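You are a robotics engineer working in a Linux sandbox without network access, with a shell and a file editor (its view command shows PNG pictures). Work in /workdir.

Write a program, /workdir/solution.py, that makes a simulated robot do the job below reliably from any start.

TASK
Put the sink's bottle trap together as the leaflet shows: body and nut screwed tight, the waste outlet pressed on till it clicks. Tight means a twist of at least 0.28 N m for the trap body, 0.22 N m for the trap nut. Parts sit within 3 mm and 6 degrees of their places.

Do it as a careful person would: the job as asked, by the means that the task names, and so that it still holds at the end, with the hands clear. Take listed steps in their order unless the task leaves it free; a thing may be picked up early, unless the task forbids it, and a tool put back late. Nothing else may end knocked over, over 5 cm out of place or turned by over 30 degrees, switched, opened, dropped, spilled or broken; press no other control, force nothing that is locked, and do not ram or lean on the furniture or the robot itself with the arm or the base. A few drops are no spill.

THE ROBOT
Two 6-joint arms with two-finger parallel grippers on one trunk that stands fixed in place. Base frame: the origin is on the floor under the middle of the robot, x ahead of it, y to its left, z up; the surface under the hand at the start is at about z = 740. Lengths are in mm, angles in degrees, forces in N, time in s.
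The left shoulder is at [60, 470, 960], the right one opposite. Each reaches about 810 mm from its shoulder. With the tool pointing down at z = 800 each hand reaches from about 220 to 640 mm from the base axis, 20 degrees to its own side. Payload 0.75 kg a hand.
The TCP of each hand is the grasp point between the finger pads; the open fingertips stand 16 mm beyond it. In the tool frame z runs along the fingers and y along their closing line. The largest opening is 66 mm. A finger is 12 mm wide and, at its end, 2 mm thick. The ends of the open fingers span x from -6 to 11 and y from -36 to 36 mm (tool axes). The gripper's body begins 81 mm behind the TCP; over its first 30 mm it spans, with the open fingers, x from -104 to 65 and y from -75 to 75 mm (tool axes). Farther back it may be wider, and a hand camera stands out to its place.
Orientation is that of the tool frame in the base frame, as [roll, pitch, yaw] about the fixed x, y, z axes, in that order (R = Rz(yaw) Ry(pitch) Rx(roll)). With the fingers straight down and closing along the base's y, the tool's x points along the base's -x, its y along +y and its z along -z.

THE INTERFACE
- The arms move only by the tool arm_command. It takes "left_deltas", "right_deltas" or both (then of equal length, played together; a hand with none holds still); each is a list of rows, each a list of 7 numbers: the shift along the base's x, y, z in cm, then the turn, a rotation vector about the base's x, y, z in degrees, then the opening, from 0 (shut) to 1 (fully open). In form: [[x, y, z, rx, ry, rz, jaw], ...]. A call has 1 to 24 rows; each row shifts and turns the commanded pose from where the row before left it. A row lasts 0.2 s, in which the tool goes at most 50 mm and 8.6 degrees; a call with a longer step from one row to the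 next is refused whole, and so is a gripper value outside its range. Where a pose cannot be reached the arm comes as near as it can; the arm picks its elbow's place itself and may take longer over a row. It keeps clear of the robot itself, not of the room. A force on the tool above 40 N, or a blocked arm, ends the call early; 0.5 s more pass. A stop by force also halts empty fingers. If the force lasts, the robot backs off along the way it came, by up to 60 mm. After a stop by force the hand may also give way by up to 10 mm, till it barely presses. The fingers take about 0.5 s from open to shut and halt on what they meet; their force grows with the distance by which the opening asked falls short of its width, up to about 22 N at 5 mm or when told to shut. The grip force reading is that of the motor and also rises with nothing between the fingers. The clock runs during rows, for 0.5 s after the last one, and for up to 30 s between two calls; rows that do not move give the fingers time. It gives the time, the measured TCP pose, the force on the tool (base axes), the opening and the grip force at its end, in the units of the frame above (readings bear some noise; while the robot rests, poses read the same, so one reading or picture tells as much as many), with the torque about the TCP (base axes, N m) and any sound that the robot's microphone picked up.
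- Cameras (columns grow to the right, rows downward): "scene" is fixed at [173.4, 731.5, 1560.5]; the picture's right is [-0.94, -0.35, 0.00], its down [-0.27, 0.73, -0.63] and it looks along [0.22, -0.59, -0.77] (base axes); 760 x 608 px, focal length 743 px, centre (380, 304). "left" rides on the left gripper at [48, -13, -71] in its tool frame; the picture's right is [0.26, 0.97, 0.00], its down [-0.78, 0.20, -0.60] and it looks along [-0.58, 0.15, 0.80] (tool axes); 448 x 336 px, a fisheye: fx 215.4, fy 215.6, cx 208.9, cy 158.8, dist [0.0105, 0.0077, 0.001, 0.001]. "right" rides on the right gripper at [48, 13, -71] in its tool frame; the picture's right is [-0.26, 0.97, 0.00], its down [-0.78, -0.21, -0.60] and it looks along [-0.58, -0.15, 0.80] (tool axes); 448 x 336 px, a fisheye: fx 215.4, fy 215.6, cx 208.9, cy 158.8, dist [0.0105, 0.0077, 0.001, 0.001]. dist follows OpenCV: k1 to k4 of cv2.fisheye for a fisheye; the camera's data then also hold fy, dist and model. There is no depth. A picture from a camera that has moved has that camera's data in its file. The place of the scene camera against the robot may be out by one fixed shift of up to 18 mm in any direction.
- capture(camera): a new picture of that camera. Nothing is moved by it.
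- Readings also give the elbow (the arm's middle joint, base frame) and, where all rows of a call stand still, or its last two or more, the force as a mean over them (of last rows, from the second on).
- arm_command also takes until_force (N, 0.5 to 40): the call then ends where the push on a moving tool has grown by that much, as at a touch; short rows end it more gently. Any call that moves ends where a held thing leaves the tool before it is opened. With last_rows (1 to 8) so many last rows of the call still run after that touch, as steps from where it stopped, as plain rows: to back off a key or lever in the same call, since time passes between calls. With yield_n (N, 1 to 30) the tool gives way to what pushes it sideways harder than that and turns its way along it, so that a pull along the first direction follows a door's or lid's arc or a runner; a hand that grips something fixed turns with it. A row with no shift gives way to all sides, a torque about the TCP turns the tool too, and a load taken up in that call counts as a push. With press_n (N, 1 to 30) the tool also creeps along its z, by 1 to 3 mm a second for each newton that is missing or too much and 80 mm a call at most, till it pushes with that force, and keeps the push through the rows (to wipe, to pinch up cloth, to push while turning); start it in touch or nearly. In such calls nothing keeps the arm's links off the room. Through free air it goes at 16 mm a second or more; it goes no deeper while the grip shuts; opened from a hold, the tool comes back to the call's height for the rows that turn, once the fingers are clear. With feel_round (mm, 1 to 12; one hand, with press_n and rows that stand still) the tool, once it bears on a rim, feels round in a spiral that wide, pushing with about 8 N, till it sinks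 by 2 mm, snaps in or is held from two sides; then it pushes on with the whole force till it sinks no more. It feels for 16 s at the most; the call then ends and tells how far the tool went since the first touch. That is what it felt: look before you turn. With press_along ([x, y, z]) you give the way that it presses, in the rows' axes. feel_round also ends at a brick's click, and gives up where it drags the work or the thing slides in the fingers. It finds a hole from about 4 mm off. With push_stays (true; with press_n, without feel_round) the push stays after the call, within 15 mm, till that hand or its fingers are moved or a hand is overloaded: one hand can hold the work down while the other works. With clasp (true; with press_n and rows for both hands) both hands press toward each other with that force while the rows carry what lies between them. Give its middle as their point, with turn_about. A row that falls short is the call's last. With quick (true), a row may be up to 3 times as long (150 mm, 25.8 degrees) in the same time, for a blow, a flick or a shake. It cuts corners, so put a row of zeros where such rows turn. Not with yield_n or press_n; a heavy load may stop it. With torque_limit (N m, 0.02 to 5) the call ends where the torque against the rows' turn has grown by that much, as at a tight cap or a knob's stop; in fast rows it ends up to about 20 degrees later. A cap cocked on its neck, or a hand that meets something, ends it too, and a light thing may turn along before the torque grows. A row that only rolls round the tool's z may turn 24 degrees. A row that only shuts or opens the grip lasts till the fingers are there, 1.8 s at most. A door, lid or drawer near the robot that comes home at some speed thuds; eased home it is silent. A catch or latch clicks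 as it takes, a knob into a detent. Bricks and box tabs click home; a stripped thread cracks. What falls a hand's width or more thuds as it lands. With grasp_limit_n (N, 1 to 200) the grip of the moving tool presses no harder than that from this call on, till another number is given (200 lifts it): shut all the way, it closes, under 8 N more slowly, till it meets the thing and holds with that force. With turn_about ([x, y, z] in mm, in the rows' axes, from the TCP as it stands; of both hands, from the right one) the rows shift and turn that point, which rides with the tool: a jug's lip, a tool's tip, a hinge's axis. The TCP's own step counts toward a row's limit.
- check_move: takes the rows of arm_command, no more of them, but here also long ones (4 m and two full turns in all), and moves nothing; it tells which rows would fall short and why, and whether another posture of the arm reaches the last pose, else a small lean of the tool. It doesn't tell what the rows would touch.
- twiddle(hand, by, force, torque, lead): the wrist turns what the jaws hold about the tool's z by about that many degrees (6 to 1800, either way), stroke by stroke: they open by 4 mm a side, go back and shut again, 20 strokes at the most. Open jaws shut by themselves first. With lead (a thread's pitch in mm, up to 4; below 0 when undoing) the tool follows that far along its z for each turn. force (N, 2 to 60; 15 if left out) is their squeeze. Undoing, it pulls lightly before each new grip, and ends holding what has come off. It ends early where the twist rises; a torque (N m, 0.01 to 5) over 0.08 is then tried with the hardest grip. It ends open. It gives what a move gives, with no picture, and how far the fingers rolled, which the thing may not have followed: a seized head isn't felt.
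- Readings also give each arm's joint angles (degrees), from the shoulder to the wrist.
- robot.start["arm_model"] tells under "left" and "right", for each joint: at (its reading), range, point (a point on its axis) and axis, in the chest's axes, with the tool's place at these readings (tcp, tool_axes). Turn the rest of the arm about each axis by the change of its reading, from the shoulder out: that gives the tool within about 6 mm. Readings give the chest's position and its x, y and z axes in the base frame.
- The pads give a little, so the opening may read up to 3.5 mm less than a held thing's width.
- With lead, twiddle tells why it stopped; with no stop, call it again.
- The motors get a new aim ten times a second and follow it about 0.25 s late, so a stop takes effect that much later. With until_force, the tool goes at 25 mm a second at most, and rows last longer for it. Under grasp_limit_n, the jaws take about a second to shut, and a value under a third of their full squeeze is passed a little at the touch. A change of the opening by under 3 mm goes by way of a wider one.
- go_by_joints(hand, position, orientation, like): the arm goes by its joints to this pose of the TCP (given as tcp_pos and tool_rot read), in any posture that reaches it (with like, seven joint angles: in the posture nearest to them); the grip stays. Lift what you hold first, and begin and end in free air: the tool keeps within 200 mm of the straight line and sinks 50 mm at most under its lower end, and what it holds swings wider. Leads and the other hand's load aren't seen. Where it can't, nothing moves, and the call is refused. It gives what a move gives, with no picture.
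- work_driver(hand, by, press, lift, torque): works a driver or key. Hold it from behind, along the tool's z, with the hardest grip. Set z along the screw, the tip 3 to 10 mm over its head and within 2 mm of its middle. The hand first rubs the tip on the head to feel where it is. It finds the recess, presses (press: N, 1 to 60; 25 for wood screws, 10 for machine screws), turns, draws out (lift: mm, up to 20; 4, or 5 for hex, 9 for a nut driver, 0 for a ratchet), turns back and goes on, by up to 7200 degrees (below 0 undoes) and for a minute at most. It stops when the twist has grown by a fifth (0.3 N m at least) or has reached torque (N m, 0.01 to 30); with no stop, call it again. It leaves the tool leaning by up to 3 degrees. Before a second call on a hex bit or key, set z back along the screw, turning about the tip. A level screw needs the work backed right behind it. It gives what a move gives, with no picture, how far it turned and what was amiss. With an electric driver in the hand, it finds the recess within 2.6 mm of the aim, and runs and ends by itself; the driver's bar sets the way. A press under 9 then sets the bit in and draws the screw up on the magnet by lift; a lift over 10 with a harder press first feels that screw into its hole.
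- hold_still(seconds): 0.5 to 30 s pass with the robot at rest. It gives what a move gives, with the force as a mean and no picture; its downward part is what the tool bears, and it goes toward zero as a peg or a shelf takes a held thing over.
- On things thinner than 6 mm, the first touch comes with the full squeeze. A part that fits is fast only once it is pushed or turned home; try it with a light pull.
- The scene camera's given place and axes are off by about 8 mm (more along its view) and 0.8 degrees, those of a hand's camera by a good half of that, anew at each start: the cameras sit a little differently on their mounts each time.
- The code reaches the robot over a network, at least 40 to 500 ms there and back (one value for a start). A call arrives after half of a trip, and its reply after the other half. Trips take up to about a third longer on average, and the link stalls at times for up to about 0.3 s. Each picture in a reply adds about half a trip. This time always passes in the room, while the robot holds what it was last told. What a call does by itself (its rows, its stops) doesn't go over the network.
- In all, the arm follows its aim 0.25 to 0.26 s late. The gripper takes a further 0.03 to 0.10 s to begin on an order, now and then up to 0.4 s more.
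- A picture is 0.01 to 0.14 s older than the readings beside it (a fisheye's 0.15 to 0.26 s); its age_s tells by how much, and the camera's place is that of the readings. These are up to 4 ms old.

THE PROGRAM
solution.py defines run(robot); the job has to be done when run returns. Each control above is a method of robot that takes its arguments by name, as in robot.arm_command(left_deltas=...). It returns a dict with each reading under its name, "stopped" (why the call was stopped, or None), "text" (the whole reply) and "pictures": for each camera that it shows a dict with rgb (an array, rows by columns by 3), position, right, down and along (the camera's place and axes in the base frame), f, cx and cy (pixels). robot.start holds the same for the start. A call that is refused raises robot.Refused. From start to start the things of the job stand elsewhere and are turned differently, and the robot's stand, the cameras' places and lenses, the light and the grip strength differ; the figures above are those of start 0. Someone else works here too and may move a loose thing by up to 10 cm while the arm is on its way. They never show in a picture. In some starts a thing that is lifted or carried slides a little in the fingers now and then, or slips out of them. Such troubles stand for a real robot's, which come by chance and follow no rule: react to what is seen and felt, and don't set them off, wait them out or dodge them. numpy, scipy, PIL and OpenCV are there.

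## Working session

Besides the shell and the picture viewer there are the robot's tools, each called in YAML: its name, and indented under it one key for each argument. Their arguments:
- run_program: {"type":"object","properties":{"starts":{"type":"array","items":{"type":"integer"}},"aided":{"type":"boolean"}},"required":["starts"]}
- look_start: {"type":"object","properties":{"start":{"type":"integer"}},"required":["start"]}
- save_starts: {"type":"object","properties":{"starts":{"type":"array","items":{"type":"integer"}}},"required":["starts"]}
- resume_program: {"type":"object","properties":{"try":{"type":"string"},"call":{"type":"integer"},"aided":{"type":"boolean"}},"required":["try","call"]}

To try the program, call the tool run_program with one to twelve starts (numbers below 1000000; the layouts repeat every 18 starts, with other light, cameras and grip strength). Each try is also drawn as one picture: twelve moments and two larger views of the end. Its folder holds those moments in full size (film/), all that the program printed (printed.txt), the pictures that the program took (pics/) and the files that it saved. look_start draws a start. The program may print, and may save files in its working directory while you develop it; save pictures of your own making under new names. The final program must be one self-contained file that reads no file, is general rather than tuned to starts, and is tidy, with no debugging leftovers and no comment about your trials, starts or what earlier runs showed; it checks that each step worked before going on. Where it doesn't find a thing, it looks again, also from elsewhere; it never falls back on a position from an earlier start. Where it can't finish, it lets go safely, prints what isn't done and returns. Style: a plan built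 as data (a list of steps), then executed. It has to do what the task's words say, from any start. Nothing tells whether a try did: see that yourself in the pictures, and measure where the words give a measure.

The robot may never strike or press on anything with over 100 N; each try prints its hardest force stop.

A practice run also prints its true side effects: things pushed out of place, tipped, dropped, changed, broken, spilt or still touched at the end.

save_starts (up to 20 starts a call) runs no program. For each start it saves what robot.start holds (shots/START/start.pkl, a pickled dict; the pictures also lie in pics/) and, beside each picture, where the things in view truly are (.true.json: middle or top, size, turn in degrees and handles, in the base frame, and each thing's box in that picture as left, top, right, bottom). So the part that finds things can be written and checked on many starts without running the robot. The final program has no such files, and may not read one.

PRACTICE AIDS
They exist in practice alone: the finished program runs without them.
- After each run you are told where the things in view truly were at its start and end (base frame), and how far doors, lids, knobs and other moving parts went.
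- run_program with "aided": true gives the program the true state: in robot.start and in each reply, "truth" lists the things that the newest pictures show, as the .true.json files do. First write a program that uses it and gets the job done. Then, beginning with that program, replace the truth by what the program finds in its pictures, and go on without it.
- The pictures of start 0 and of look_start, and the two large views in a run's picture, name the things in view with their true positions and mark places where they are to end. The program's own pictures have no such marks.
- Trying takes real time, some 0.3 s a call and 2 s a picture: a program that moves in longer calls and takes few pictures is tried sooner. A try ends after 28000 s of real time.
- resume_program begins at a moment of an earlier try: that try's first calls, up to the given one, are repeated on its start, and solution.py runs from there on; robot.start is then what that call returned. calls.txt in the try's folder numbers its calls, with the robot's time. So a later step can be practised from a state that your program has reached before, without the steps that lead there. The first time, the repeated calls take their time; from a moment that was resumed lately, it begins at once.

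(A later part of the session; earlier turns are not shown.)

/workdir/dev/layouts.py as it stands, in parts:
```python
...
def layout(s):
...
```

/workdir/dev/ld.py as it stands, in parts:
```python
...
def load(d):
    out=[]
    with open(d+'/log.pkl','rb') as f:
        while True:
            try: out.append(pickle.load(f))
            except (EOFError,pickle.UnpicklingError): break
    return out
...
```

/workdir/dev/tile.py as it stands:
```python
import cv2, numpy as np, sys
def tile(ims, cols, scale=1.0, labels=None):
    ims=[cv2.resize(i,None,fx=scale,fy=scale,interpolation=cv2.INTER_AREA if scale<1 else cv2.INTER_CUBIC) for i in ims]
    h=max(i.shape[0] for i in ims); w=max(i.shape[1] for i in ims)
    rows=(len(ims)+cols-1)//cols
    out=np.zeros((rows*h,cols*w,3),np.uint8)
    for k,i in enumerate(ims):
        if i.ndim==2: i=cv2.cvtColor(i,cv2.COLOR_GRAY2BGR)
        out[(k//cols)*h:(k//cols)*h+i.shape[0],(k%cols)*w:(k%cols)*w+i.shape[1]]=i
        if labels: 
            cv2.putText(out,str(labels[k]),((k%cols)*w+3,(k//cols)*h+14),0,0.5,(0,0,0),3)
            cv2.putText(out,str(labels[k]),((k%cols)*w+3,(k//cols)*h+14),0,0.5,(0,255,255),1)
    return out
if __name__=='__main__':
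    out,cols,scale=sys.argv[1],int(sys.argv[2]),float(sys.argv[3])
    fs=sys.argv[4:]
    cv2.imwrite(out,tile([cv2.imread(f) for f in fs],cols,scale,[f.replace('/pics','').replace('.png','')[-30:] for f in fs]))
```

```bash
cd /workdir && cat src/30_shapes.py src/31_profiles.py src/40_vision.py src/50_rig.py
```

```text
# ---------------------------------------------------------------- shapes of the parts

AIR, WHITE, BLACK, RED, STEEL = range(5)


def colour_steps():
    """The step in (red, green, blue, least of them) that shows going from one stuff to another."""
    grey, white = (1 / 3, 1 / 3, 1 / 3, 0), (0, 0, 0, 1)
    steps = np.zeros((5, 5, 4))
    for a, b, step in [(AIR, WHITE, white), (BLACK, WHITE, white), (RED, WHITE, white), (BLACK, AIR, grey),
                       (BLACK, STEEL, grey), (RED, AIR, (-0.25, 1, 0, 0)), (BLACK, RED, (1, 0, 0, 0))]:
        steps[a, b], steps[b, a] = step, np.negative(step)
    return steps


COLOUR_STEPS = colour_steps()


class Solid:
    """A solid of revolution.

    Each corner of its profile is (radius, height, stuff of the next side, how plainly the edge shows).
    """

    def __init__(self, profile, place=np.eye(4)):
        self.profile = np.array(profile, float)
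        self.place = place
        self.corners = self.profile[:, :2]
        self.sides = np.roll(self.corners, -1, 0) - self.corners
        self.stuff = self.profile[:, 2].astype(int)
        self.radius, self.height = self.corners.max(0)
        self.middle = (self.height + self.corners[:, 1].min()) / 2
        self.bound = np.hypot(self.radius, self.height - self.middle)

    def hit(self, eye, rays):
        """Distance to the surface and the stuff there along each ray, in the solid's frame."""
        rise = np.where(np.abs(self.sides[:, 1]) < 1e-3, 1e-3, self.sides[:, 1])
        flare = self.sides[:, 0] / rise
        r0, r1 = self.corners[:, 0] + flare * (eye[2] - self.corners[:, 1]), flare * rays[:, 2:]
        a = (rays[:, :2] ** 2).sum(1)[:, None] - r1 ** 2
        b = (rays[:, :2] @ eye[:2])[:, None] - r0 * r1
        c = eye[:2] @ eye[:2] - r0 ** 2
        with np.errstate(invalid="ignore", divide="ignore"):
            root = np.sqrt(b * b - a * c)
            depth = np.stack([(-b - root) / a, (-b + root) / a])
            share = (eye[2] + depth * rays[:, 2:] - self.corners[:, 1]) / rise
            depth = np.where((share >= 0) & (share <= 1) & (depth > 0), depth, np.inf).min(0)
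        return depth.min(1), self.stuff[depth.argmin(1)]

    def lines(self, eye, gap):
        """Points, tangents and weights along the rims and the contours seen from the eye."""
        marks = []
        away = max(np.hypot(eye[0], eye[1]), 1e-6)
        for (r, z, _, weight), (dr, dz) in zip(self.profile, self.sides):
            if weight > 0:
                a = np.linspace(0, 2 * np.pi, int(np.clip(2 * np.pi * r / gap, 12, 120)), endpoint=False)
                c, s, one = np.cos(a), np.sin(a), np.ones_like(a)
                marks.append(np.stack([r * c, r * s, z * one, -s, c, 0 * one, weight * one], 1))
            graze = (r + dr / dz * (eye[2] - z)) / away if dz > 2 else 1.0
            if abs(graze) < 1:
                count = int(max(1, dz / gap * away / np.hypot(away, eye[2] - z)))
                u, one = (np.arange(count) + 0.5) / count, np.ones(count)
                for a in np.arctan2(eye[1], eye[0]) + np.arccos(graze) * np.array([1, -1]):
                    c, s = np.cos(a) * one, np.sin(a) * one
                    marks.append(np.stack([(r + u * dr) * c, (r + u * dr) * s, z + u * dz,
                                           dr * c, dr * s, dz * one, one], 1))
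        marks = np.vstack(marks)
        return marks[:, :3], unit(marks[:, 3:6]), marks[:, 6]


def first_hit(placed, rays):
    """Depth and stuff along camera rays among (solid, pose in the camera's frame) pairs."""
    depth, stuff = np.full(len(rays), np.inf), np.zeros(len(rays), int)
    for solid, pose in placed:
        centre = on_axis(pose, solid.middle)
        near = np.flatnonzero(centre @ centre - (rays @ centre) ** 2 < solid.bound ** 2 + 1)
        if len(near):
            d, s = solid.hit(-pose[:3, 3] @ pose[:3, :3], rays[near] @ pose[:3, :3])
            closer = d < depth[near]
            depth[near[closer]], stuff[near[closer]] = d[closer], s[closer]
    return depth, stuff
FAINT = 0.01
SHAPES = {
    "cup": [Solid([(0, 0, WHITE, 0), (28.8, 0, WHITE, FAINT), (28.8, 50.3, WHITE, 0.5), (24.3, 50.3, WHITE, 0.5),
                   (24.3, 65.8, WHITE, 0.5), (21.8, 65.8, WHITE, 1.5), (21.8, 4, WHITE, 0), (0, 4, WHITE, 0)])],
    "seal": [Solid([(25.6, 0.6, BLACK, FAINT), (29.2, 0.6, BLACK, FAINT), (29.2, 3, BLACK, FAINT),
                    (25.6, 3, BLACK, FAINT)])],
    "body": [Solid([(25.6, 0, WHITE, FAINT), (29.2, 0, WHITE, FAINT), (29.2, 21, WHITE, 0.5), (27.3, 21, WHITE, FAINT),
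                    (27.3, 60, WHITE, 0.3), (19.9, 68.5, WHITE, 0.3), (19.9, 83.8, WHITE, 0.5),
                    (16.4, 83.8, WHITE, 1.5), (16.4, 20, WHITE, 0), (25.6, 20, WHITE, 0)]),
             Solid([(13.7, 20, WHITE, 0), (16.5, 20, WHITE, 0), (16.5, 58, WHITE, 1), (13.7, 58, WHITE, 1)],
                   shift(z=41) @ turn(y=90))],
    "pipe": [Solid([(13.6, 0, WHITE, 0), (15.8, 0, WHITE, FAINT), (15.8, 88.7, BLACK, 1), (15.8, 95.7, WHITE, 1),
                    (15.8, 99.5, WHITE, 0.5), (13.6, 99.5, WHITE, 1.5)])],
    "washer": [Solid([(16.4, 0.6, RED, FAINT), (19.8, 0.6, RED, FAINT), (19.8, 7.9, RED, 0.5), (16.4, 7.9, RED, 0.5)])],
    "nut": [Solid([(20.8, 0, WHITE, FAINT), (24.3, 0, WHITE, FAINT), (24.3, 23.4, WHITE, 0.5), (16.6, 23.4, WHITE, 2),
                   (16.6, 21.5, WHITE, FAINT), (20.8, 21.5, WHITE, 0)])],
    "outlet": [Solid([(17, 0, WHITE, FAINT), (19.9, 0, WHITE, FAINT), (19.9, 17.8, STEEL, FAINT),
                      (26.5, 24.2, STEEL, FAINT), (26.5, 39.5, STEEL, FAINT), (29.5, 39.5, STEEL, FAINT),
                      (29.5, 41.5, STEEL, 0.5), (24.9, 42.7, STEEL, 1.5), (23.1, 24.3, STEEL, 0.5),
                      (18.9, 19.1, STEEL, 0.7), (11.8, 18.7, STEEL, 0.7), (11.8, 16.8, STEEL, FAINT),
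                      (17, 16.8, WHITE, 0)])],
    "sieve": [Solid([(0, 0, STEEL, 0), (18.1, 0, STEEL, FAINT), (21.5, 6.1, STEEL, FAINT), (21.8, 16, STEEL, 0.5),
                     (19.8, 16.3, STEEL, 0.5), (19.8, 7, STEEL, 0), (17.1, 3.2, STEEL, 0.3), (2.4, 3.2, STEEL, 0),
                     (2.4, 25.4, STEEL, 0), (6.3, 25.4, STEEL, 0.5), (6.3, 36.5, STEEL, 1), (0, 36.5, STEEL, 0)])],
}
# ---------------------------------------------------------------- pictures

# Straight edges of a finger: two ends (y from the pad), the way out of the finger, sample count.
FINGER_EDGES = [
    ((-1.24, 0.03, 15.19), (-23.43, 6.12, -46.85), (-1, 0, 0), 30),
    ((-1.10, -0.03, 15.50), (5.73, 0.04, 15.89), (0, -1, 0.3), 8),
    ((8.50, 1.95, 16.38), (14.31, 14.09, -12.23), (1, 0, 0), 24),
    ((5.87, 2.79, -16.94), (9.98, 6.45, -42.21), (-1, 0, 0), 12),
    ((10.42, 6.47, -43.59), (19.18, 7.41, -52.94), (0, 0, -1), 8),
    ((-0.92, 7.21, -56.17), (15.72, 7.78, -56.00), (0, 0, 1), 8),
    ((-18.25, 7.62, -59.65), (-18.25, 7.62, -65.49), (-1, 0, 0), 4),
]
# Corners of the convex pieces of a finger.
FINGER_PIECES = [
    [(-1.2, 0, 15.6), (7.5, 0, 16), (8.5, 2, 16.4), (-1.2, 2, 15.6),
     (-26.5, 7, -56), (-20, 25, -56), (21, 26, -44), (19, 6.5, -44)],
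    [(x, y, z) for x, z in ((19, -42), (26.5, -49), (27, -57), (19, -62)) for y in (7, 25)],
    [(x, y, z) for x in (-18.3, 21) for y in (7.6, 25) for z in (-50, -68)],
]
Edges = namedtuple("Edges", "points pixels normals steps weights")


def on_finger(points, width, sign):
    return (np.asarray(points, float) + (0, width / 2, 0)) * (1, sign, 1)


def sample(image, pixels, mode=cv2.INTER_LINEAR):
    pixels = pixels.astype(np.float32)
    return cv2.remap(image, pixels[..., 0], pixels[..., 1], mode, borderMode=cv2.BORDER_CONSTANT)


class View:
    """A hand camera's picture with the camera's pose."""

    def __init__(self, picture):
        self.focal = np.array([picture["f"], picture["fy"]])
        self.centre = np.array([picture["cx"], picture["cy"]])
        self.lens = np.r_[np.asarray(picture["dist"])[::-1], 1.0]
        axes = np.array([picture["right"], picture["down"], picture["along"]]).T
        self.pose = shift(*picture["position"]) @ turn(*turn_of(axes))
        self.around = []
        smooth = cv2.GaussianBlur(picture["rgb"].astype(np.float32), (0, 0), 0.6)
        self.image = np.dstack([smooth, smooth.min(2)])
        rows, columns = smooth.shape[:2]
        v, u = np.mgrid[:rows, :columns]
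        inside = (u > 1) & (v > 1) & (u < columns - 2) & (v < rows - 2)
        self.clear = (inside & (np.hypot(u - self.centre[0], v - self.centre[1]) < 1.12 * self.focal[0])).astype(np.uint8)

    def project(self, points):
        """Pixels of points given in the camera's frame."""
        off = np.maximum(np.hypot(points[..., 0], points[..., 1]), 1e-9)
        angle = np.arctan2(off, points[..., 2])
        return self.centre + self.focal * points[..., :2] * (angle * np.polyval(self.lens, angle ** 2) / off)[..., None]

    def pixels(self, points):
        return self.project(apply(inv(self.pose), points))

    def shows(self, pixels):
        return sample(self.clear, pixels, cv2.INTER_NEAREST) > 0

    def hide(self, corners, margin=2):
        """Marks what a convex body covers as unusable."""
        share = np.linspace(0, 1, 7)[:, None, None, None]
        points = apply(inv(self.pose), (corners[:, None] * share + corners[None] * (1 - share)).reshape(-1, 3))
        points = points[unit(points)[:, 2] > 0.2]
        if len(points) > 2:
            hull = cv2.convexHull(np.round(self.project(points)).astype(np.int32))
            cv2.fillConvexPoly(self.clear, hull, 0)
            cv2.polylines(self.clear, [hull], True, 0, 2 * margin)

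    def normals(self, points, tangents, outward):
        """Pixels of edge points (camera's frame) and the picture's directions across the edge."""
        pixels = self.project(points)
        along = unit(self.project(points + 0.1 * tangents) - pixels)
        across = np.stack([-along[:, 1], along[:, 0]], 1)
        return pixels, across * np.sign((across * (self.project(points + 0.1 * outward) - pixels)).sum(1))[:, None]

    def edges(self, thing, others=(), gap=2.5):
        """The edges of a thing that this view should show, about gap pixels apart."""
        to_camera = inv(self.pose)
        own = thing.placed(to_camera)
        lines = []
        for solid, pose in own:
            spacing = gap * norm(on_axis(pose, solid.middle)) / self.focal[0]
            points, tangents, weights = solid.lines(inv(pose)[:3, 3], spacing)
            lines.append(np.c_[apply(pose, points), tangents @ pose[:3, :3].T, weights])
        lines = np.vstack(lines)
        lines = lines[self.shows(self.project(lines[None, :, :3]))[0]]
        points, tangents, weights = lines[:, :3], lines[:, 3:6], lines[:, 6]
        side, distance = unit(np.cross(points, tangents)), norm(points, axis=1)
        beside = [points + side * s for s in (-0.03, 0.03, -0.005 * distance[:, None], 0.005 * distance[:, None])]
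        scene = own + [pair for other in (*others, *self.around) if other is not thing
                       for pair in other.placed(to_camera)]
        depth, stuff = (a.reshape(4, -1) for a in first_hit(scene, unit(np.vstack(beside))))
        weights = np.where(stuff[0] != stuff[1], 1.0, 0.5 * weights)
        keep = ((depth[:2].max(0) > distance - 0.7) & (stuff[:2] == stuff[2:]).all(0) & stuff[:2].any(0)
                & (weights > FAINT))
        pixels, normals = self.normals(points[keep], tangents[keep], side[keep])
        steps = COLOUR_STEPS[stuff[0], stuff[1]]
        against_room = unit(points) @ self.pose[2, :3] > -0.65
        steps[against_room & (stuff[:2].max(0) == WHITE)] = 0
        return Edges(apply(inv(thing.pose) @ self.pose, points[keep]), pixels, normals, steps[keep], weights[keep])

    def contrast(self, pixels, normals, steps, span, mode=cv2.INTER_LINEAR):
        """The colour step across edges: signed where its kind is known, else its size."""
        step = sample(self.image, pixels + span * normals, mode) - sample(self.image, pixels - span * normals, mode)
        size = np.sqrt((step[..., :3] ** 2).mean(-1))
        return np.where(steps.any(-1), (step * steps).sum(-1), 0.8 * size) * self.shows(pixels)

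    def match(self, edges, reach):
        """For each edge point, how far along its normal the picture's edge lies, and how sure that is."""
        offsets = np.arange(-2.2 * reach - 0.8, 2.2 * reach + 0.81, 0.4)
        normals = edges.normals[:, None]
        spots = edges.pixels[:, None] + normals * offsets[:, None]
        step = np.maximum(self.contrast(spots, normals, edges.steps[:, None], 0.8, cv2.INTER_CUBIC), 0)
        inner, usable = step[:, 1:-1], self.shows(spots)
        peak = (inner >= step[:, :-2]) & (inner > step[:, 2:]) & usable[:, :-2] & usable[:, 2:]
        sure = peak * inner / (inner + 12)
        best = (sure * np.exp(-0.5 * (offsets[1:-1] / reach) ** 2)).argmax(1)
        row = np.arange(len(best))
        a, b, c = step[row, best], step[row, best + 1], step[row, best + 2]
        between = np.clip(0.5 * (a - c) / np.minimum(a - 2 * b + c, -1e-6), -0.5, 0.5)
        return offsets[best + 1] + 0.4 * between, sure[row, best]


def grid(*spans):
    """All points of a box; each span is (half size, spacing)."""
    axes = [np.arange(-(half // step), half // step + 1) * float(step) for half, step in spans]
    return np.stack(np.meshgrid(*axes, indexing="ij"), -1).reshape(-1, len(spans))


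def find_mount(view, tool, width):
    """The camera's pose in the tool frame, from the outline of the open fingers; and how well it fits."""
    lines = np.vstack([np.c_[on_finger(np.linspace(a, b, count), width, sign),
                             np.tile(np.r_[np.subtract(b, a), out] * (1, sign, 1, 1, sign, 1), (count, 1))]
                       for sign in (1, -1) for a, b, out, count in FINGER_EDGES])
    points, tangents, outward = lines[:, :3], unit(lines[:, 3:6]), lines[:, 6:]
    given = inv(tool) @ view.pose

    def mount(x):
        return nudged(given, x, given[:3, 3])

    def edges(x):
        axes = mount(x)[:3, :3]
        pixels, normals = view.normals(apply(inv(mount(x)), points), tangents @ axes, outward @ axes)
        return Edges(points, pixels, normals, np.tile(COLOUR_STEPS[BLACK, AIR], (len(points), 1)), None)

    first = edges(np.zeros(6))
    shifts = grid((14, 1), (14, 1), (14, 2))
    spots = view.project(apply(inv(given), points[None, ::2] - shifts[:, None]))
    score = np.clip(view.contrast(spots, first.normals[::2], first.steps[::2], 3.0), -15, 40).sum(1)
    x = np.r_[0, 0, 0, shifts[score.argmax()]]
    for reach in (3, 2, 1.5, 1):
        now = edges(x)
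        offset, sure = view.match(now, reach)
        seen = now.pixels + now.normals * offset[:, None]
        x, _ = solve(lambda x: (((view.project(apply(inv(mount(x)), points)) - seen) * now.normals).sum(1),
                                4 * sure ** 2), x, np.repeat([0.4, 5.0], 3), 0.3 * reach)
    return mount(x), np.mean((np.abs(offset) < 0.8) & (sure > 0.3))


class Thing:
    """A part, or several that sit together, as one rigid shape with a pose."""

    def __init__(self, solids, pose):
        self.solids = solids
        self.pose = pose

    def placed(self, frame):
        return [(solid, frame @ self.pose @ place) for solid, place in self.solids]


def solids_of(name, place=np.eye(4)):
    return [(solid, place @ solid.place) for solid in SHAPES[name]]


def search(view, thing, shifts, others=(), span=1.5):
    """How well the thing's edges meet the picture's for each of these shifts (0 to 1)."""
    edges = view.edges(thing, others, 3.0)
    if len(edges.points) < 12:
        return np.zeros(len(shifts))
    points, _, normals, steps, weights = (a[::len(a) // 120 + 1] for a in edges)
    spots = view.pixels(apply(thing.pose, points)[None] + shifts[:, None])
    step = view.contrast(spots, normals, steps, span)
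    return np.maximum(step / (np.abs(step) + 20), -0.2) @ weights / weights.sum()


def agreement(view, thing, others=()):
    """The share of the thing's expected edges that the picture bears out, and their number."""
    edges = view.edges(thing, others)
    if len(edges.points) < 12:
        return 0.0, 0.0
    offset, sure = view.match(edges, 2.0)
    found = np.exp(-0.5 * offset ** 2) * np.clip(sure / 0.45, 0, 1) ** 2
    return np.average(found, weights=edges.weights), edges.weights.sum()


def fit(views, things, free, others=(), reaches=(3, 2, 1.4, 1)):
    """Adjusts poses till the things' edges lie on those in the pictures.

    free lists (thing or view, frame, spread): the turn and shift, in that frame, that each may be off by.
    Returns the covariance of these changes.
    """
    first = [inv(frame) @ item.pose for item, frame, _ in free]
    spread = np.concatenate([s for _, _, s in free]).astype(float)
    x, info = np.zeros(len(spread)), np.diag(spread ** -2.0)

    def place(x):
        for (item, frame, _), pose, change in zip(free, first, x.reshape(-1, 6)):
            item.pose = frame @ shift(*change[3:]) @ turn(*change[:3]) @ pose

    def residuals(x):
        place(x)
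        return np.concatenate([((view.project(apply(inv(view.pose) @ thing.pose, edges.points)) - seen)
                                * edges.normals).sum(1) for view, thing, edges, seen in matches]), weights

    for reach in reaches:
        matches, weights = [], np.zeros(0)
        for view in views:
            for thing in things:
                edges = view.edges(thing, [*things, *others])
                if len(edges.points):
                    offset, sure = view.match(edges, reach)
                    matches.append((view, thing, edges, edges.pixels + edges.normals * offset[:, None]))
                    weights = np.r_[weights, edges.weights * sure ** 2]
        if matches:
            x, info = solve(residuals, x, spread, 0.5 * reach)
            place(x)
    return inv(info)
# ---------------------------------------------------------------- the robot

# Boxes round the gripper in the tool frame: rail, fisheye camera, its stalk, camera housing, its bracket, wrist.
HAND_BOXES = [((-18, -75, -111), (20, 75, -70)), ((40, -26, -95), (68, 26, -63)), ((20, -20, -111), (50, 20, -81)),
              ((-110, -23, -145), (-55, 23, -92)), ((-55, -20, -140), (-18, 20, -105)),
              ((-32, -35, -220), (32, 35, -111))]


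def corners_of(box):
    return np.array(np.meshgrid(*np.transpose(box))).reshape(3, -1).T


class Rig:
    """The robot with its two arms and their cameras."""

    def __init__(self, robot):
        self.robot = robot
        self.arms = [Arm(self, "left"), Arm(self, "right")]
        self.heard = ""
        for arm in self.arms:
            arm.mount, _ = find_mount(View(robot.start["pictures"][arm.side]), arm.reading, arm.width)

    def other(self, arm):
        return self.arms[arm is self.arms[0]]

    def call(self, control, **arguments):
        reply = getattr(self.robot, control)(**arguments)
        for arm in self.arms:
            arm.read(reply)
        return reply

    def look(self, arm):
        view = View(self.robot.capture(camera=arm.side)["pictures"][arm.side])
        view.pose = arm.pose @ arm.mount
        for hand in self.arms:
            for piece in FINGER_PIECES:
                for sign in (1, -1):
                    view.hide(apply(hand.pose, on_finger(piece, hand.width, sign)), 2 if hand is arm else 5)
        for box in HAND_BOXES:
            view.hide(apply(self.other(arm).pose, corners_of(box)), 5)
        return view
```

```bash
cd /workdir && cat dev/hooks.py dev/exp.py dev/build.py; cat solution.py
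```

```text
import os; os.environ['OPENBLAS_NUM_THREADS']='1'
import sys, pickle, time; sys.path[:0]=['/workdir/build','/workdir/dev']
import sol; from sol import *
cv2.setNumThreads(1); np.set_printoptions(suppress=True,linewidth=200,precision=1)
S=dict(calls=0,truth={},pics=0,t=0,last=None)
def say(*a):
    with open('dbg.txt','a') as f: print(f"[{S['calls']}]",*a,file=f)
SKIP=('left_','right_','chest','left joints','right joints','text','truth','pictures','time_s','taken')
class Spy:
    def __init__(s,r):
        s._r=r; s.start=r.start; s.Refused=r.Refused; s._note(r.start)
    def _note(s,r):
        for t in r.get('truth',[]): S['truth'][t['name'].split()[-1]+('' if 'tray' not in t['name'] else 'L' if min(t['size'][:2])>180 else 'R')]=t
    def __getattr__(s,n):
        def f(**kw):
            r=getattr(s._r,n)(**kw); S['calls']+=1; s._note(r); S['t']=r.get('time_s',S['t'])
            x={k:v for k,v in r.items() if not k.startswith(SKIP) and v}
            if x and n!='check_move': say('  REPLY',n,x)
            with open('calls.pkl','ab') as fh: pickle.dump((S['calls'],n,kw,{k:v for k,v in r.items() if k!='pictures'}),fh)
            return r
        return f
def draw(view,things,others=(),scale=3,size=None,center=None):
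    im=cv2.resize(np.ascontiguousarray(np.clip(view.image[...,2::-1],0,255).astype(np.uint8)),None,fx=scale,fy=scale,interpolation=cv2.INTER_CUBIC); al=[]
    for th,c in zip(things,[(0,255,0),(255,0,255),(0,255,255),(255,255,0)]*4):
        uv=view.edges(th,[*things,*others],3).pixels; al.append(uv)
        for u in np.round((uv+.5)*scale-1).astype(int): im[max(u[1],0):u[1]+2,max(u[0],0):u[0]+2]=c
    if size:
        al=np.vstack(al+[np.zeros((0,2))]); c=view.pixels(center) if center is not None else (al.min(0)+al.max(0))/2 if len(al) else view.centre
        im=cv2.getRectSubPix(im,(size,size),tuple(np.round(c*scale)+.5))
    return np.ascontiguousarray(im[::-1,::-1])
def tr(n):
    t=S['truth'].get(n); return t and f"{n} {np.array(t['centre'])} z{t['foot_top_z']} yaw {t['yaw']} tilt {t['tilt']}"
def true_pose(n,truth=None):
    t=(truth or S['truth'])[n]; return shift(*t['centre'][:2],t['foot_top_z'][0])@turn(z=t['yaw'])@shift(-14.5*(n=='body'))
def view_of(e):
    v=View(e['pic']); v.pose=e['pose'].copy(); v.clear=e['clear'].copy(); return v
from hooks import *
class XRig:
    def __init__(s,robot):
        s.robot=Spy(robot); s.arms={h:Arm(s,h) for h in('left','right')}; s.T={}; s.grip={}
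        for h,a in s.arms.items(): a.mount,q=find_mount(View(robot.start['pictures'][h]),a.reading,a.width); say('mount',a.mount[:3,3],q)
    def call(s,n,**kw):
        r=getattr(s.robot,n)(**kw)
        if 'left_tcp_pos' in r:
            for a in s.arms.values(): a.read(r)
        return r
    def look(s,a,tag=''):
        pic=s.call('capture',camera=a.side)['pictures'][a.side]; v=View(pic); v.pose=a.pose@a.mount
        for b in s.arms.values():
            for sg in(1,-1):
                for p in FINGER_PIECES: v.hide(apply(b.pose,on_finger(p,b.width,sg)),2 if b is a else 4)
        with open('log.pkl','ab') as f: pickle.dump(dict(pic=pic,pose=v.pose,clear=v.clear,tag=tag,cam=a.side,call=S['calls'],truth=dict(S['truth']),tools={h:b.pose for h,b in s.arms.items()},grip=dict(s.grip),T=dict(s.T)),f)
        return v
    def save(s,name):
        r=s.robot; s.robot=None; pickle.dump((s,dict(S)),open(name+'.pkl','wb')); s.robot=r; say('SAVED',name)
def resume(robot,f):
    g,s=pickle.load(open('/workdir/runs/'+f+'.pkl','rb')); S.update(s); g.robot=Spy(robot); return g
N=[0]
def pic(tag,*ims):
    N[0]+=1; cv2.imwrite(f'v{N[0]:02d}_{tag}.png',np.hstack(ims))
def st(a,goal=None,tag=''):
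    say(tag,a.side,'tips',apply(a.pose,TIPS),'' if goal is None else f'miss {goal[:3,3]-a.pose[:3,3]} {turn_of(goal@inv(a.pose))}','lag',(a.aim-a.joints),'F',a.force,'M',np.array2string(a.moment,precision=2),'w',a.width)
GR={'cup':(38,57),'seal':(-1.5,58),'body':(70,38),'pipe':(72,31),'washer':(2,39),'nut':(8,48),'outlet':(35,59),'sieve':(28,13)}
def locate(g,a,n,rng=12):
    th=Thing(solids_of(n),g.T[n]); v=g.look(a,n); sh=grid((rng,1),(rng,1),(0,1)); sc=search(v,th,sh); th.pose=shift(*sh[sc.argmax()])@th.pose
    fit([v],[th],[(th,shift(*on_axis(th.pose,GR[n][0])),[1.5,1.5,5,5,5,2.5])]); g.T[n]=th.pose
    say('locate',n,on_axis(th.pose,GR[n][0])-on_axis(true_pose(n),GR[n][0]),'tilt',swing(UP,th.pose[:3,2]),'q %.2f %d'%agreement(v,th)); pic('loc_'+n,draw(v,[th],size=420))
def pick(g,a,n,heading=None,tilt=0,gz=None,high=900):
    g.T[n]=true_pose(n); z,w=GR[n]; z=z if gz is None else gz; top=SHAPES[n][0].height
    heading=a.heading_to(g.T[n][:3,3]) if heading is None else heading
    G=lambda dz:tool_pose(on_axis(g.T[n],z)+UP*dz,heading,tilt)@shift(*-TIPS)
    a.opening=66; a.line(G(high-740-z)); a.line(G(top-z+22)); locate(g,a,n,16); a.opening=min(66,max(w+18,45))
    a.line(G(top-z+6),8); a.settle(G(top-z+6),within=(1,2,1.5)); locate(g,a,n,4)
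    a.line(G(1),5); ok=a.settle(G(0),within=(.8,.8,1.5)); st(a,G(0),f'at {ok}')
    a.set_jaws(0); st(a,None,'shut'); g.grip[n]=inv(a.pose)@g.T[n]; g.grip[n][1,3]-=on_axis(g.grip[n],z)[1]
    a.line(shift(z=15)@a.pose,5); a.line(G(high-740-z)); st(a,None,'lifted'); say(tr(n))
def calib(g,a,poses):
    """joint offsets from truth (dev only)"""
    A=[];b=[]
    for P in poses:
        a.line(P); v=g.look(a,'survey'); W=Thing([p for n in SHAPES for p in solids_of(n,true_pose(n))],np.eye(4)); tcp=a.pose[:3,3]; p0=v.pose
        E=v.edges(W,(),4); rng=np.random.default_rng(0); best=np.zeros(6)
        for sd in(3,2,1,.5,.3):
            G=best+rng.normal(size=(1200,6))*sd; G[0]=best
            X=np.einsum('gnj,gjk->gnk',E.points[None]-tcp-G[:,None,3:],Rotation.from_rotvec(G[:,:3],degrees=True).as_matrix())+tcp
            best=G[np.clip(v.contrast(v.pixels(X),E.normals,E.steps,2),-5,30).sum(1).argmax()]
        v.pose=nudged(p0,best,tcp); fit([v],[W],[(v,shift(*tcp),[3,3,3,4,4,4])]); D=v.pose@inv(p0); J=a.jacobian(a.joints,tcp); e=np.r_[turn_of(D),apply(D,tcp)-tcp]
        say('calib',e,agreement(v,W)[0]); w=1/np.repeat([.3,1.5],3); A.append(J*w[:,None]); b.append((e+J@a.offset)*w)
        M=np.vstack(A); a.offset=np.linalg.solve(M.T@M+np.eye(6)/9,M.T@np.concatenate(b))
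    say('offset',a.offset)

ENTRY={'seal':'cup','body':'cup','pipe':'body','washer':'pipe','nut':'pipe','outlet':'pipe','sieve':'outlet'}
def stack_thing(g): return Thing([p for k,P in g.stack.items() for p in solids_of(k,P)],g.site)
def held(g,a,n,v,others=()):
    th=Thing(solids_of(n),a.pose@g.grip[n]); F=a.pose@shift(*TIPS); sh=grid((3,.5),(1,.5),(3,1))@F[:3,:3].T
    th.pose=shift(*sh[(search(v,th,sh,others)-.004*norm(sh,axis=1)).argmax()])@th.pose
    C=fit([v],[th],[(th,F,[1,3,3,1.5,.6,1.5])],others); G=inv(a.pose)@th.pose; d=G@inv(g.grip[n]); g.grip[n]=G
    say('  held',n,'change',turn_of(d),apply(d,TIPS)-TIPS,'at',on_axis(G,GR[n][0])-TIPS,'tilt',swing(-UP,G[:3,2]),'q %.2f %d'%agreement(v,th,others)); v.around=[th]; return th
def see_stack(g,a,n,views,rng):
    K=stack_thing(g); v=g.look(a,'over '+n); th=held(g,a,n,v,[K]); views.append(v)
    if rng: sh=grid((rng,.7),(rng,.7),(0,1)); K.pose=shift(*sh[search(v,K,sh).argmax()])@K.pose
    top=g.stack[ENTRY[n]][2,3]+SHAPES[ENTRY[n]][0].height; b=on_axis(g.site,top)
    fit(views,[K],[(K,K.pose@shift(z=top),[.4,.4,3,3,3,2])]+[(w,w.pose,[.08,.08,.1,.15,.15,.15]) for w in views[:-1]]); g.site=K.pose
    say('  stack moved',on_axis(g.site,top)-b,'tilt',swing(UP,g.site[:3,2]),'q',[ '%.2f %d'%agreement(w,K) for w in views]); return draw(v,[K,th],size=480,center=on_axis(g.site,top))
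def rel(g,a,n):
    P=inv(shift(*g.site[:3,3])@turn(*swing(UP,g.site[:3,2]))@turn(z=a.heading_to(g.site[:3,3])))@a.pose@g.grip[n]; return np.r_[P[:3,3],swing(UP,P[:3,2])[:2]]
def aligned(g,a,n,z,off=(0,0)):
    P=a.pose@g.grip[n]; return nudged(a.pose,np.r_[swing(P[:3,2],g.site[:3,2]),on_axis(g.site,z)+apply(turn(z=a.heading_to(g.site[:3,3])),[*off,0])-P[:3,3]],P[:3,3])
def raised(a,pose,point,gap):
    q=a.inverse(pose); q[1]+=gap/a.jacobian(q,apply(pose,point))[5,1]; return a.forward(q)
def sink(g,a,n,d,rate=2.):
    q=a.joints+a.offset; k=a.jacobian(q,apply(a.pose,g.grip[n][:3,3]))[5,1]; aim=a.aim.copy(); aim[1]=max(aim[1],a.joints[1]+a.sag[1]+a.play(q)[1]-.2); end=aim.copy(); end[1]+=-d/k+.2
    a.send([(a.aim+aim)/2,*np.linspace(aim,end,int(d/rate)+2)]); say('  sank',d,rel(g,a,n),'F',a.force)
def approach(g,a,n,heading=None,off=(0,0)):
    top=g.stack[ENTRY[n]][2,3]+SHAPES[ENTRY[n]][0].height; hd=a.heading_to(g.site[:3,3]) if heading is None else heading
    P=tool_pose(on_axis(g.site,top+GR[n][0]+14),hd)@shift(*-TIPS); hi=max(a.pose[2,3],P[2,3]+10)
    a.line(shift(z=hi-a.pose[2,3])@a.pose); B=P@shift(-45,0,0); a.line(shift(z=hi-P[2,3])@B); a.line(B,10); views=[]; ims=[see_stack(g,a,n,views,10)]
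    a.line(aligned(g,a,n,top+12),10); ims.append(see_stack(g,a,n,views,0)); pt=g.grip[n][:3,3]
    for k in range(2):
        H=raised(a,aligned(g,a,n,top-1,off),pt,5)
        if k==0: a.line(H,3)
        ok=a.settle(H,pt,(.4,1.2,.8)); say('  hover',ok,rel(g,a,n))
        if k==0: ims.append(see_stack(g,a,n,views,0))
    pic('over_'+n,*ims); return top
def release(g,a,n,up=60):
    a.set_jaws(a.width+9); a.line(shift(z=up)@a.pose,10); g.look(a,'after '+n); say('released',tr(n),tr('cup'))
    g.stack[n]=shift(z=S['truth'][n]['foot_top_z'][0]-740)@turn(z=S['truth'][n]['yaw']-bearing(g.site[:,0]))
PARK={'left':tool_pose([300,380,1000],-20),'right':tool_pose([300,-380,1000],20)}
def rep(g,a,tag,*ns):
    g.look(a,tag); say(tag,'roll %.1f lag %.2f z %.1f'%(a.joints[5],a.aim[5]-a.joints[5],apply(a.pose,TIPS)[2]),'F',a.force,'Mz %.2f w %.1f'%(a.moment[2],a.width),' | '.join(f"{n} {np.array(S['truth'][n]['centre'][:2])} z{S['truth'][n]['foot_top_z'][0]:.0f} yaw {S['truth'][n]['yaw']:.0f} t{S['truth'][n]['tilt']}" for n in ns))
def roll(a,to,rate=20):
    e=a.aim.copy(); e[5]=to; a.send([*np.linspace(a.aim,e,int(abs(to-a.aim[5])/rate)+2)[1:],e])
def push(a,deg):
    e=a.aim.copy(); e[1]+=deg; a.send([(a.aim+e)/2,e,e,e])
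AX=np.array([0,0,16.])
def axis_pose(g,a,z):
    P=a.pose; return nudged(P,np.r_[swing(-P[:3,2],g.site[:3,2]),on_axis(g.site,z)-apply(P,AX)],apply(P,AX))
def refit(g,a,rng=6):
    K=stack_thing(g); v=g.look(a,'stack'); top=max(P[2,3]+SHAPES[k][0].height for k,P in g.stack.items()); b=on_axis(g.site,top)
    sh=grid((rng,.7),(rng,.7),(0,1)); K.pose=shift(*sh[search(v,K,sh).argmax()])@K.pose
    fit([v],[K],[(K,K.pose@shift(z=top),[.4,.4,3,3,3,2])]); g.site=K.pose; say('  refit',on_axis(g.site,top)-b,'tilt',swing(UP,g.site[:3,2]),'q %.2f %d'%agreement(v,K)); pic('stack',draw(v,[K],size=480))
def press(a,N):
    for k in range(6):
        if abs(N-a.force[2])<1.5: break
        push(a,np.clip((N-a.force[2])*.1,-1.2,1.2))
    say('  pressed',a.force,'lag',a.aim-a.joints,apply(a.pose,AX))
def go(a,P):
    q=a.joints_for(P); a.follow(np.linspace(a.joints,q,int(np.abs(q-a.joints).max()/6)+2)[1:])
HP=np.array([2.5,0,7.])
def hold(g,o,z=35,tilt=74):
    hd=o.heading_to(g.site[:3,3]); H=lambda back,up=0:shift(z=up)@tool_pose(on_axis(g.site,z)-apply(turn(z=hd),[back,0,0]),hd,tilt)@shift(*-HP)
    keep=g.site; o.opening=66; say('q',o.joints_for(H(70,90)),o.joints_for(H(0))); go(o,H(70,90)); o.line(H(60,20),15); refit(g,o,10); o.line(H(36,4),8); refit(g,o,3); o.settle(H(36,4),HP,(1,2,1.5))
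    o.line(H(0),6); o.settle(H(0),HP,(.7,1.5,1.5)); st(o,H(0),'holder'); o.set_jaws(0); st(o,H(0),'holder shut'); g.site=keep
def scene(g,tag): cv2.imwrite(tag+'.png',g.call('capture',camera='scene')['pictures']['scene']['rgb'][...,::-1])

def check(a,qs):
    P=[a.forward(q) for q in(a.aim,*qs)]; rows=[[*((b[:3,3]-c[:3,3])/10).tolist(),*turn_of(b@inv(c)).tolist(),1.] for c,b in zip(P,P[1:])]
    return a.rig.robot.check_move(**{a.side+'_deltas':rows})['text']
def unload(a):
    e=a.joints+a.sag; a.send([(a.aim+e)/2,e,e])
def tighten(g,a,o,n,deg=15):
    z0=a.pose; a.line(shift(z=25)@z0,6); keep=g.site; g.site=a.pose@inv(z0)@g.site; hold(g,o); rep(g,a,'held',n,'cup'); s=a.sense
    for k in range(deg//3):
        roll(a,a.aim[5]+3*s); say('   roll %.1f lag %.2f Mz %.2f'%(a.joints[5],a.aim[5]-a.joints[5],a.moment[2]),'holder',o.force,np.round(o.moment,2).tolist(),o.width,a.width)
        if k%3==2: rep(g,a,'turn',n,'body','cup')
    unload(a); rep(g,a,'tight',n,'body','cup'); o.set_jaws(66); hd=o.heading_to(g.site[:3,3]); o.line(shift(*apply(turn(z=hd),[-50,0,10]))@o.pose,8); o.line(shift(*apply(turn(z=hd),[-20,0,80]))@o.pose); go(o,PARK[o.side])
    g.site=keep; a.line(shift(z=4)@z0,4); sink(g,a,n,5); unload(a); a.set_jaws(a.width+16); a.line(shift(z=25)@a.pose,8); rep(g,a,'down',n,'cup')
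def carry(g,n,z,hd,off=(0,0)):
    G=inv(g.grip[n]); Z=shift(*g.site[:3,3])@turn(*swing(UP,g.site[:3,2])); return Z@turn(z=hd)@shift(*off,z)@turn(z=90-bearing(G[:3,1]))@G
def align(a,goal,pt,tol=.7,tries=6):
    """non-shoulder joints only; miss measured where the shoulder's arc meets the goal height"""
    w=1/np.array([1.2,1.2,5,tol,tol])
    for k in range(tries+1):
        at=apply(a.pose,pt); J=a.jacobian(a.joints+a.offset,at); M=(np.eye(6)-np.outer(J[:,1]/J[5,1],np.eye(6)[5]))[:5]*w[:,None]
        miss=M@np.r_[turn_of(goal@inv(a.pose)),apply(goal,pt)-at]
        if max(norm(miss[:3]),norm(miss[3:]))<=1 or k==tries: break
        Jm=M@J; ch=a.fewest_joints(Jm,miss); ch[1]=0; way,play=np.sign(ch),a.play(a.joints); lead=np.clip(way*(a.aim-a.joints-a.sag),play-.12,play+.7)
        aim=np.where(way!=0,a.joints+a.sag+way*lead+.7*ch,a.aim); a.send(np.linspace(a.aim,aim,4)[1:])
    say('  aligned',k,miss/w)
def put(g,a,n,off=(0,0),seat=None,force=5):
    top=g.stack[ENTRY[n]][2,3]+SHAPES[ENTRY[n]][0].height; hd=a.heading_to(g.site[:3,3]); C=lambda z,o=off:carry(g,n,z,hd,o)
    B=C(top+35,(-25,0)); a.line(shift(z=max(0,B[2,3]-a.pose[2,3]))@a.pose); a.line(B); views=[]; ims=[see_stack(g,a,n,views,12)]
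    a.line(C(top+12),6); ims.append(see_stack(g,a,n,views,0)); pt=g.grip[n][:3,3]
    a.line(raised(a,C(top-1),pt,6),2); align(a,C(top-1),pt); ims.append(see_stack(g,a,n,views,0)); align(a,C(top-1),pt); pic('over_'+n,*ims); say('  hover',rel(g,a,n)); g.save('over_'+n)
    sink(g,a,n,rel(g,a,n)[2]-top,1.5); sink(g,a,n,4,1.5)
    if seat and rel(g,a,n)[2]<top-2.5:
        a.line(C(seat+8,(0,0)),4,False); say('down',rel(g,a,n),a.force)
    for k in range(8):
        if a.force[2]>force: break
        sink(g,a,n,3,1.5)
    rep(g,a,'seated',n,'cup'); g.save('seated_'+n)
import glob, os
os.makedirs('/workdir/build',exist_ok=True)
open('/workdir/build/sol.py','w').write('\n\n'.join(open(f).read() for f in sorted(glob.glob('/workdir/src/[0-9]*.py'))))
import sys; sys.path.insert(0,'/workdir/dev')
from hooks import *
OUT=[((290,130,1000),-20,-15),((450,150,980),-10,-5),((360,100,920),70,0),((330,250,900),-40,25),((380,420,920),-90,0),((470,400,980),0,-10),((300,380,1000),0,-15)]
def run(robot):
    robot=Spy(robot); g=Rig(robot); pickle.dump(robot.start,open('start.pkl','wb'))
    def go(a,p,h,t):
        s=np.sign(a.shoulder[1]); q=a.joints_for(tool_pose(np.multiply(p,(1,s,1)),h*s,t)); a.follow(np.linspace(a.joints,q,int(np.abs(q-a.joints).max()/6)+2)[1:],45)
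    go(g.arms[1],*OUT[-1])
    for a in g.arms:
        for o in OUT:
            go(a,*o); pic=robot.capture(camera=a.side)['pictures'][a.side]
            with open('log.pkl','ab') as f: pickle.dump(dict(pic=pic,cam=a.side,joints=[b.joints for b in g.arms],reading=a.reading,width=[b.width for b in g.arms],truth=dict(S['truth']),all=S.get('all')),f)
```

```bash
cd /workdir && cat dev/layouts.py dev/ld.py dev/replay.py; python3 - <<'E'
import sys; sys.path.insert(0,'dev')
from layouts import *
for s in range(18):
    L=layout(s); print(s,' '.join(f"{k[:5]}({v['centre'][0]:.0f},{v['centre'][1]:.0f}{','+str(round(v['yaw'])) if k in('leaflet','trayL','trayR','body') else ''}{'T' if 743<v['foot_top_z'][0]<746 else ''})" for k,v in L.items()))
E
```

```text
import json,glob,numpy as np
def layout(s):
    T={}
    for f in sorted(glob.glob(f'/workdir/shots/{s}/pics/*.true.json')):
        j=json.load(open(f)); j=j if isinstance(j,list) else j.get('things',j)
        for t in j:
            n=t['name'].split()[-1]
            if n=='tray': n+='L' if min(t['size'][:2])>180 else 'R'
            T[n]=t
    return T
import pickle, numpy as np, cv2, sys
sys.path.insert(0,'/workdir/dev')
from tile import tile
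def load(d):
    out=[]
    with open(d+'/log.pkl','rb') as f:
        while True:
            try: out.append(pickle.load(f))
            except (EOFError,pickle.UnpicklingError): break
    return out
def bgr(e): return np.ascontiguousarray((e['pic'] if 'pic' in e else e)['rgb'][...,::-1])
def calls(d):
    out={}
    with open(d+'/calls.pkl','rb') as f:
        while True:
            try: c=pickle.load(f); out[c[0]]=c[1:]
            except (EOFError,pickle.UnpicklingError): break
    return out
from exp import *
from ld import *
def replay(d,state=None,start=None):
    """yields (call, arm, aim0, q0, aim1, q1, reply, nrows)"""
    if state: g,_=pickle.load(open(f'/workdir/runs/{state}.pkl','rb')); first=_['calls']; arms=g.arms
    else:
        class G: pass
        g=G(); g.robot=G(); g.robot.start=pickle.load(open(f'/workdir/shots/{start}/start.pkl','rb')); arms={h:Arm(g,h) for h in('left','right')}; first=0
    for k,(n,kw,r) in sorted(calls('/workdir/runs/'+d).items()):
        if n!='arm_command' or k<=first: continue
        for h,a in arms.items():
            q0,a0=a.joints.copy(),a.aim.copy(); a.read(r)
            if h+'_deltas' not in kw: continue
            P=a.forward(a.aim)
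            for row in kw[h+'_deltas']: P=nudged(P,np.r_[row[3:6],np.array(row[:3])*10],P[:3,3])
            a.aim=a.inverse(P); yield k,a,a0,q0,a.aim.copy(),a.joints.copy(),r,len(kw[h+'_deltas'])
0 cup(391,164) seal(328,378) pipe(531,203) washe(274,160) sieve(518,131) body(450,327,83T) nut(331,-172) outle(322,17T) trayR(408,-25,-90) trayL(397,353,-81) leafl(678,355,-88)
1 cup(533,184) seal(417,397) pipe(381,-7T) washe(446,150) sieve(313,151) body(530,389,-29T) nut(405,-157) outle(538,-178) trayR(458,-25,-90) trayL(482,363,-90) leafl(748,279,-86)
2 cup(437,70) seal(293,299) pipe(515,-203) washe(272,-5) sieve(455,-26) body(454,279,-61T) nut(283,75) outle(301,-225T) trayR(344,-197,-82) trayL(354,257,-96)
3 cup(482,104) seal(393,350) pipe(427,-183) washe(343,431) sieve(529,-210) body(385,98,59) nut(552,-44T) outle(579,46) trayR(458,-75,-90) trayL(458,315,-90)
4 cup(531,24) seal(288,322) pipe(513,-89T) washe(496,129) sieve(441,25) body(382,312,-115T) nut(303,95) outle(562,-194) trayL(354,289,-88) trayR(409,-131,-88) leafl(705,216,-87)
5 cup(432,115) seal(349,396) pipe(449,-57T) washe(336,138) sieve(536,182) body(369,306,166T) nut(380,-85T) outle(553,-36) trayR(408,-70,-76) trayL(418,370,-83)
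6 cup(317,-11) seal(391,270) pipe(436,31) washe(310,71) sieve(382,-234T) body(548,177,30T) nut(627,-141) outle(567,-324) trayR(458,-175,-90) trayL(452,228,-96)
7 cup(296,178) seal(260,400) pipe(455,187) washe(318,321T) sieve(405,115) body(359,500,-135) nut(527,24) outle(444,-146) trayR(358,-25,-90) trayL(329,373,-83) leafl(661,312,-106)
8 cup(463,209) seal(266,414) pipe(372,234) washe(405,107) sieve(345,-8T) body(376,320,173T) nut(310,87) outle(506,-116) trayR(358,-25,-90) trayL(329,375,-94) leafl(646,311,-92)
9 cup(388,147) seal(341,361) pipe(612,-89) washe(292,211) sieve(423,-184) body(420,255,-20T) nut(563,-208) outle(579,110) trayR(458,-75,-90) trayL(404,323,-93)
10 cup(523,5) seal(337,316) pipe(302,27) washe(516,146) sieve(389,28) body(443,346,2T) nut(357,109) outle(570,-106) trayL(403,283,-88) trayR(347,-145,-96) leafl(717,203,-88)
11 cup(595,206) seal(450,434) pipe(451,-58T) washe(428,246) sieve(385,132) body(600,432,-19T) nut(461,-170) outle(523,-50T) trayR(518,-21,-90) trayL(512,395,-94)
12 cup(512,49) seal(366,317) pipe(555,-107) washe(304,118) sieve(424,-79T) body(401,96,43) nut(283,14) outle(527,-283) trayR(408,-125,-90) trayL(427,275,-96) leafl(706,223,-82)
13 cup(396,90) seal(284,345) pipe(443,-189) washe(234,153) sieve(301,43) body(400,299,100T) nut(475,127) outle(333,-204) trayR(358,-75,-90) trayL(351,312,-88) leafl(654,253,-90)
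14 cup(312,80) seal(293,343) pipe(446,127) washe(300,161) sieve(455,-226) body(356,252,-173T) nut(509,-31) outle(349,-243) trayR(317,-68,-88) trayL(361,313,-86)
15 cup(459,2) seal(307,259) pipe(357,-214T) washe(211,15) sieve(392,-335) body(413,267,38T) nut(337,41) outle(527,-222) trayL(377,236,-80) trayR(358,-175,-90) leafl(670,129,-88)
16 cup(327,172) seal(402,371) pipe(540,77) washe(337,61) sieve(425,-60T) body(455,120,-74) nut(462,-231) outle(555,151) trayR(453,-78,-91) trayL(464,332,-94)
17 cup(491,200) seal(356,432) pipe(575,-33) washe(346,241) sieve(291,145) body(459,446,86T) nut(423,-189) outle(397,156) trayR(408,-25,-90) trayL(419,393,-93) leafl(706,287,-102)
```

```bash
cd /workdir && rm -f view/* && python3 - <<'E'
import sys; sys.path.insert(0,'dev')
from ld import *
import cv2, numpy as np
L=load('runs/017_start18') if False else None
import pickle
def ld(p):
    o=[]
    with open(p,'rb') as f:
        while True:
            try:o.append(pickle.load(f))
            except EOFError: return o
L=ld('runs/017_start18/log.pkl')
ims=[e['pic']['rgb'][::-1,::-1,::-1] for e in L]+[np.zeros((336,448,3),np.uint8)]*2
st=pickle.load(open('runs/017_start18/start.pkl','rb')); ims[14]=cv2.resize(st['pictures']['scene']['rgb'][...,::-1],(448,336),interpolation=cv2.INTER_AREA)
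cv2.imwrite('view/s.png',np.vstack([np.hstack(ims[i:i+4]) for i in range(0,16,4)]))
E
```

```text
(no output)
```

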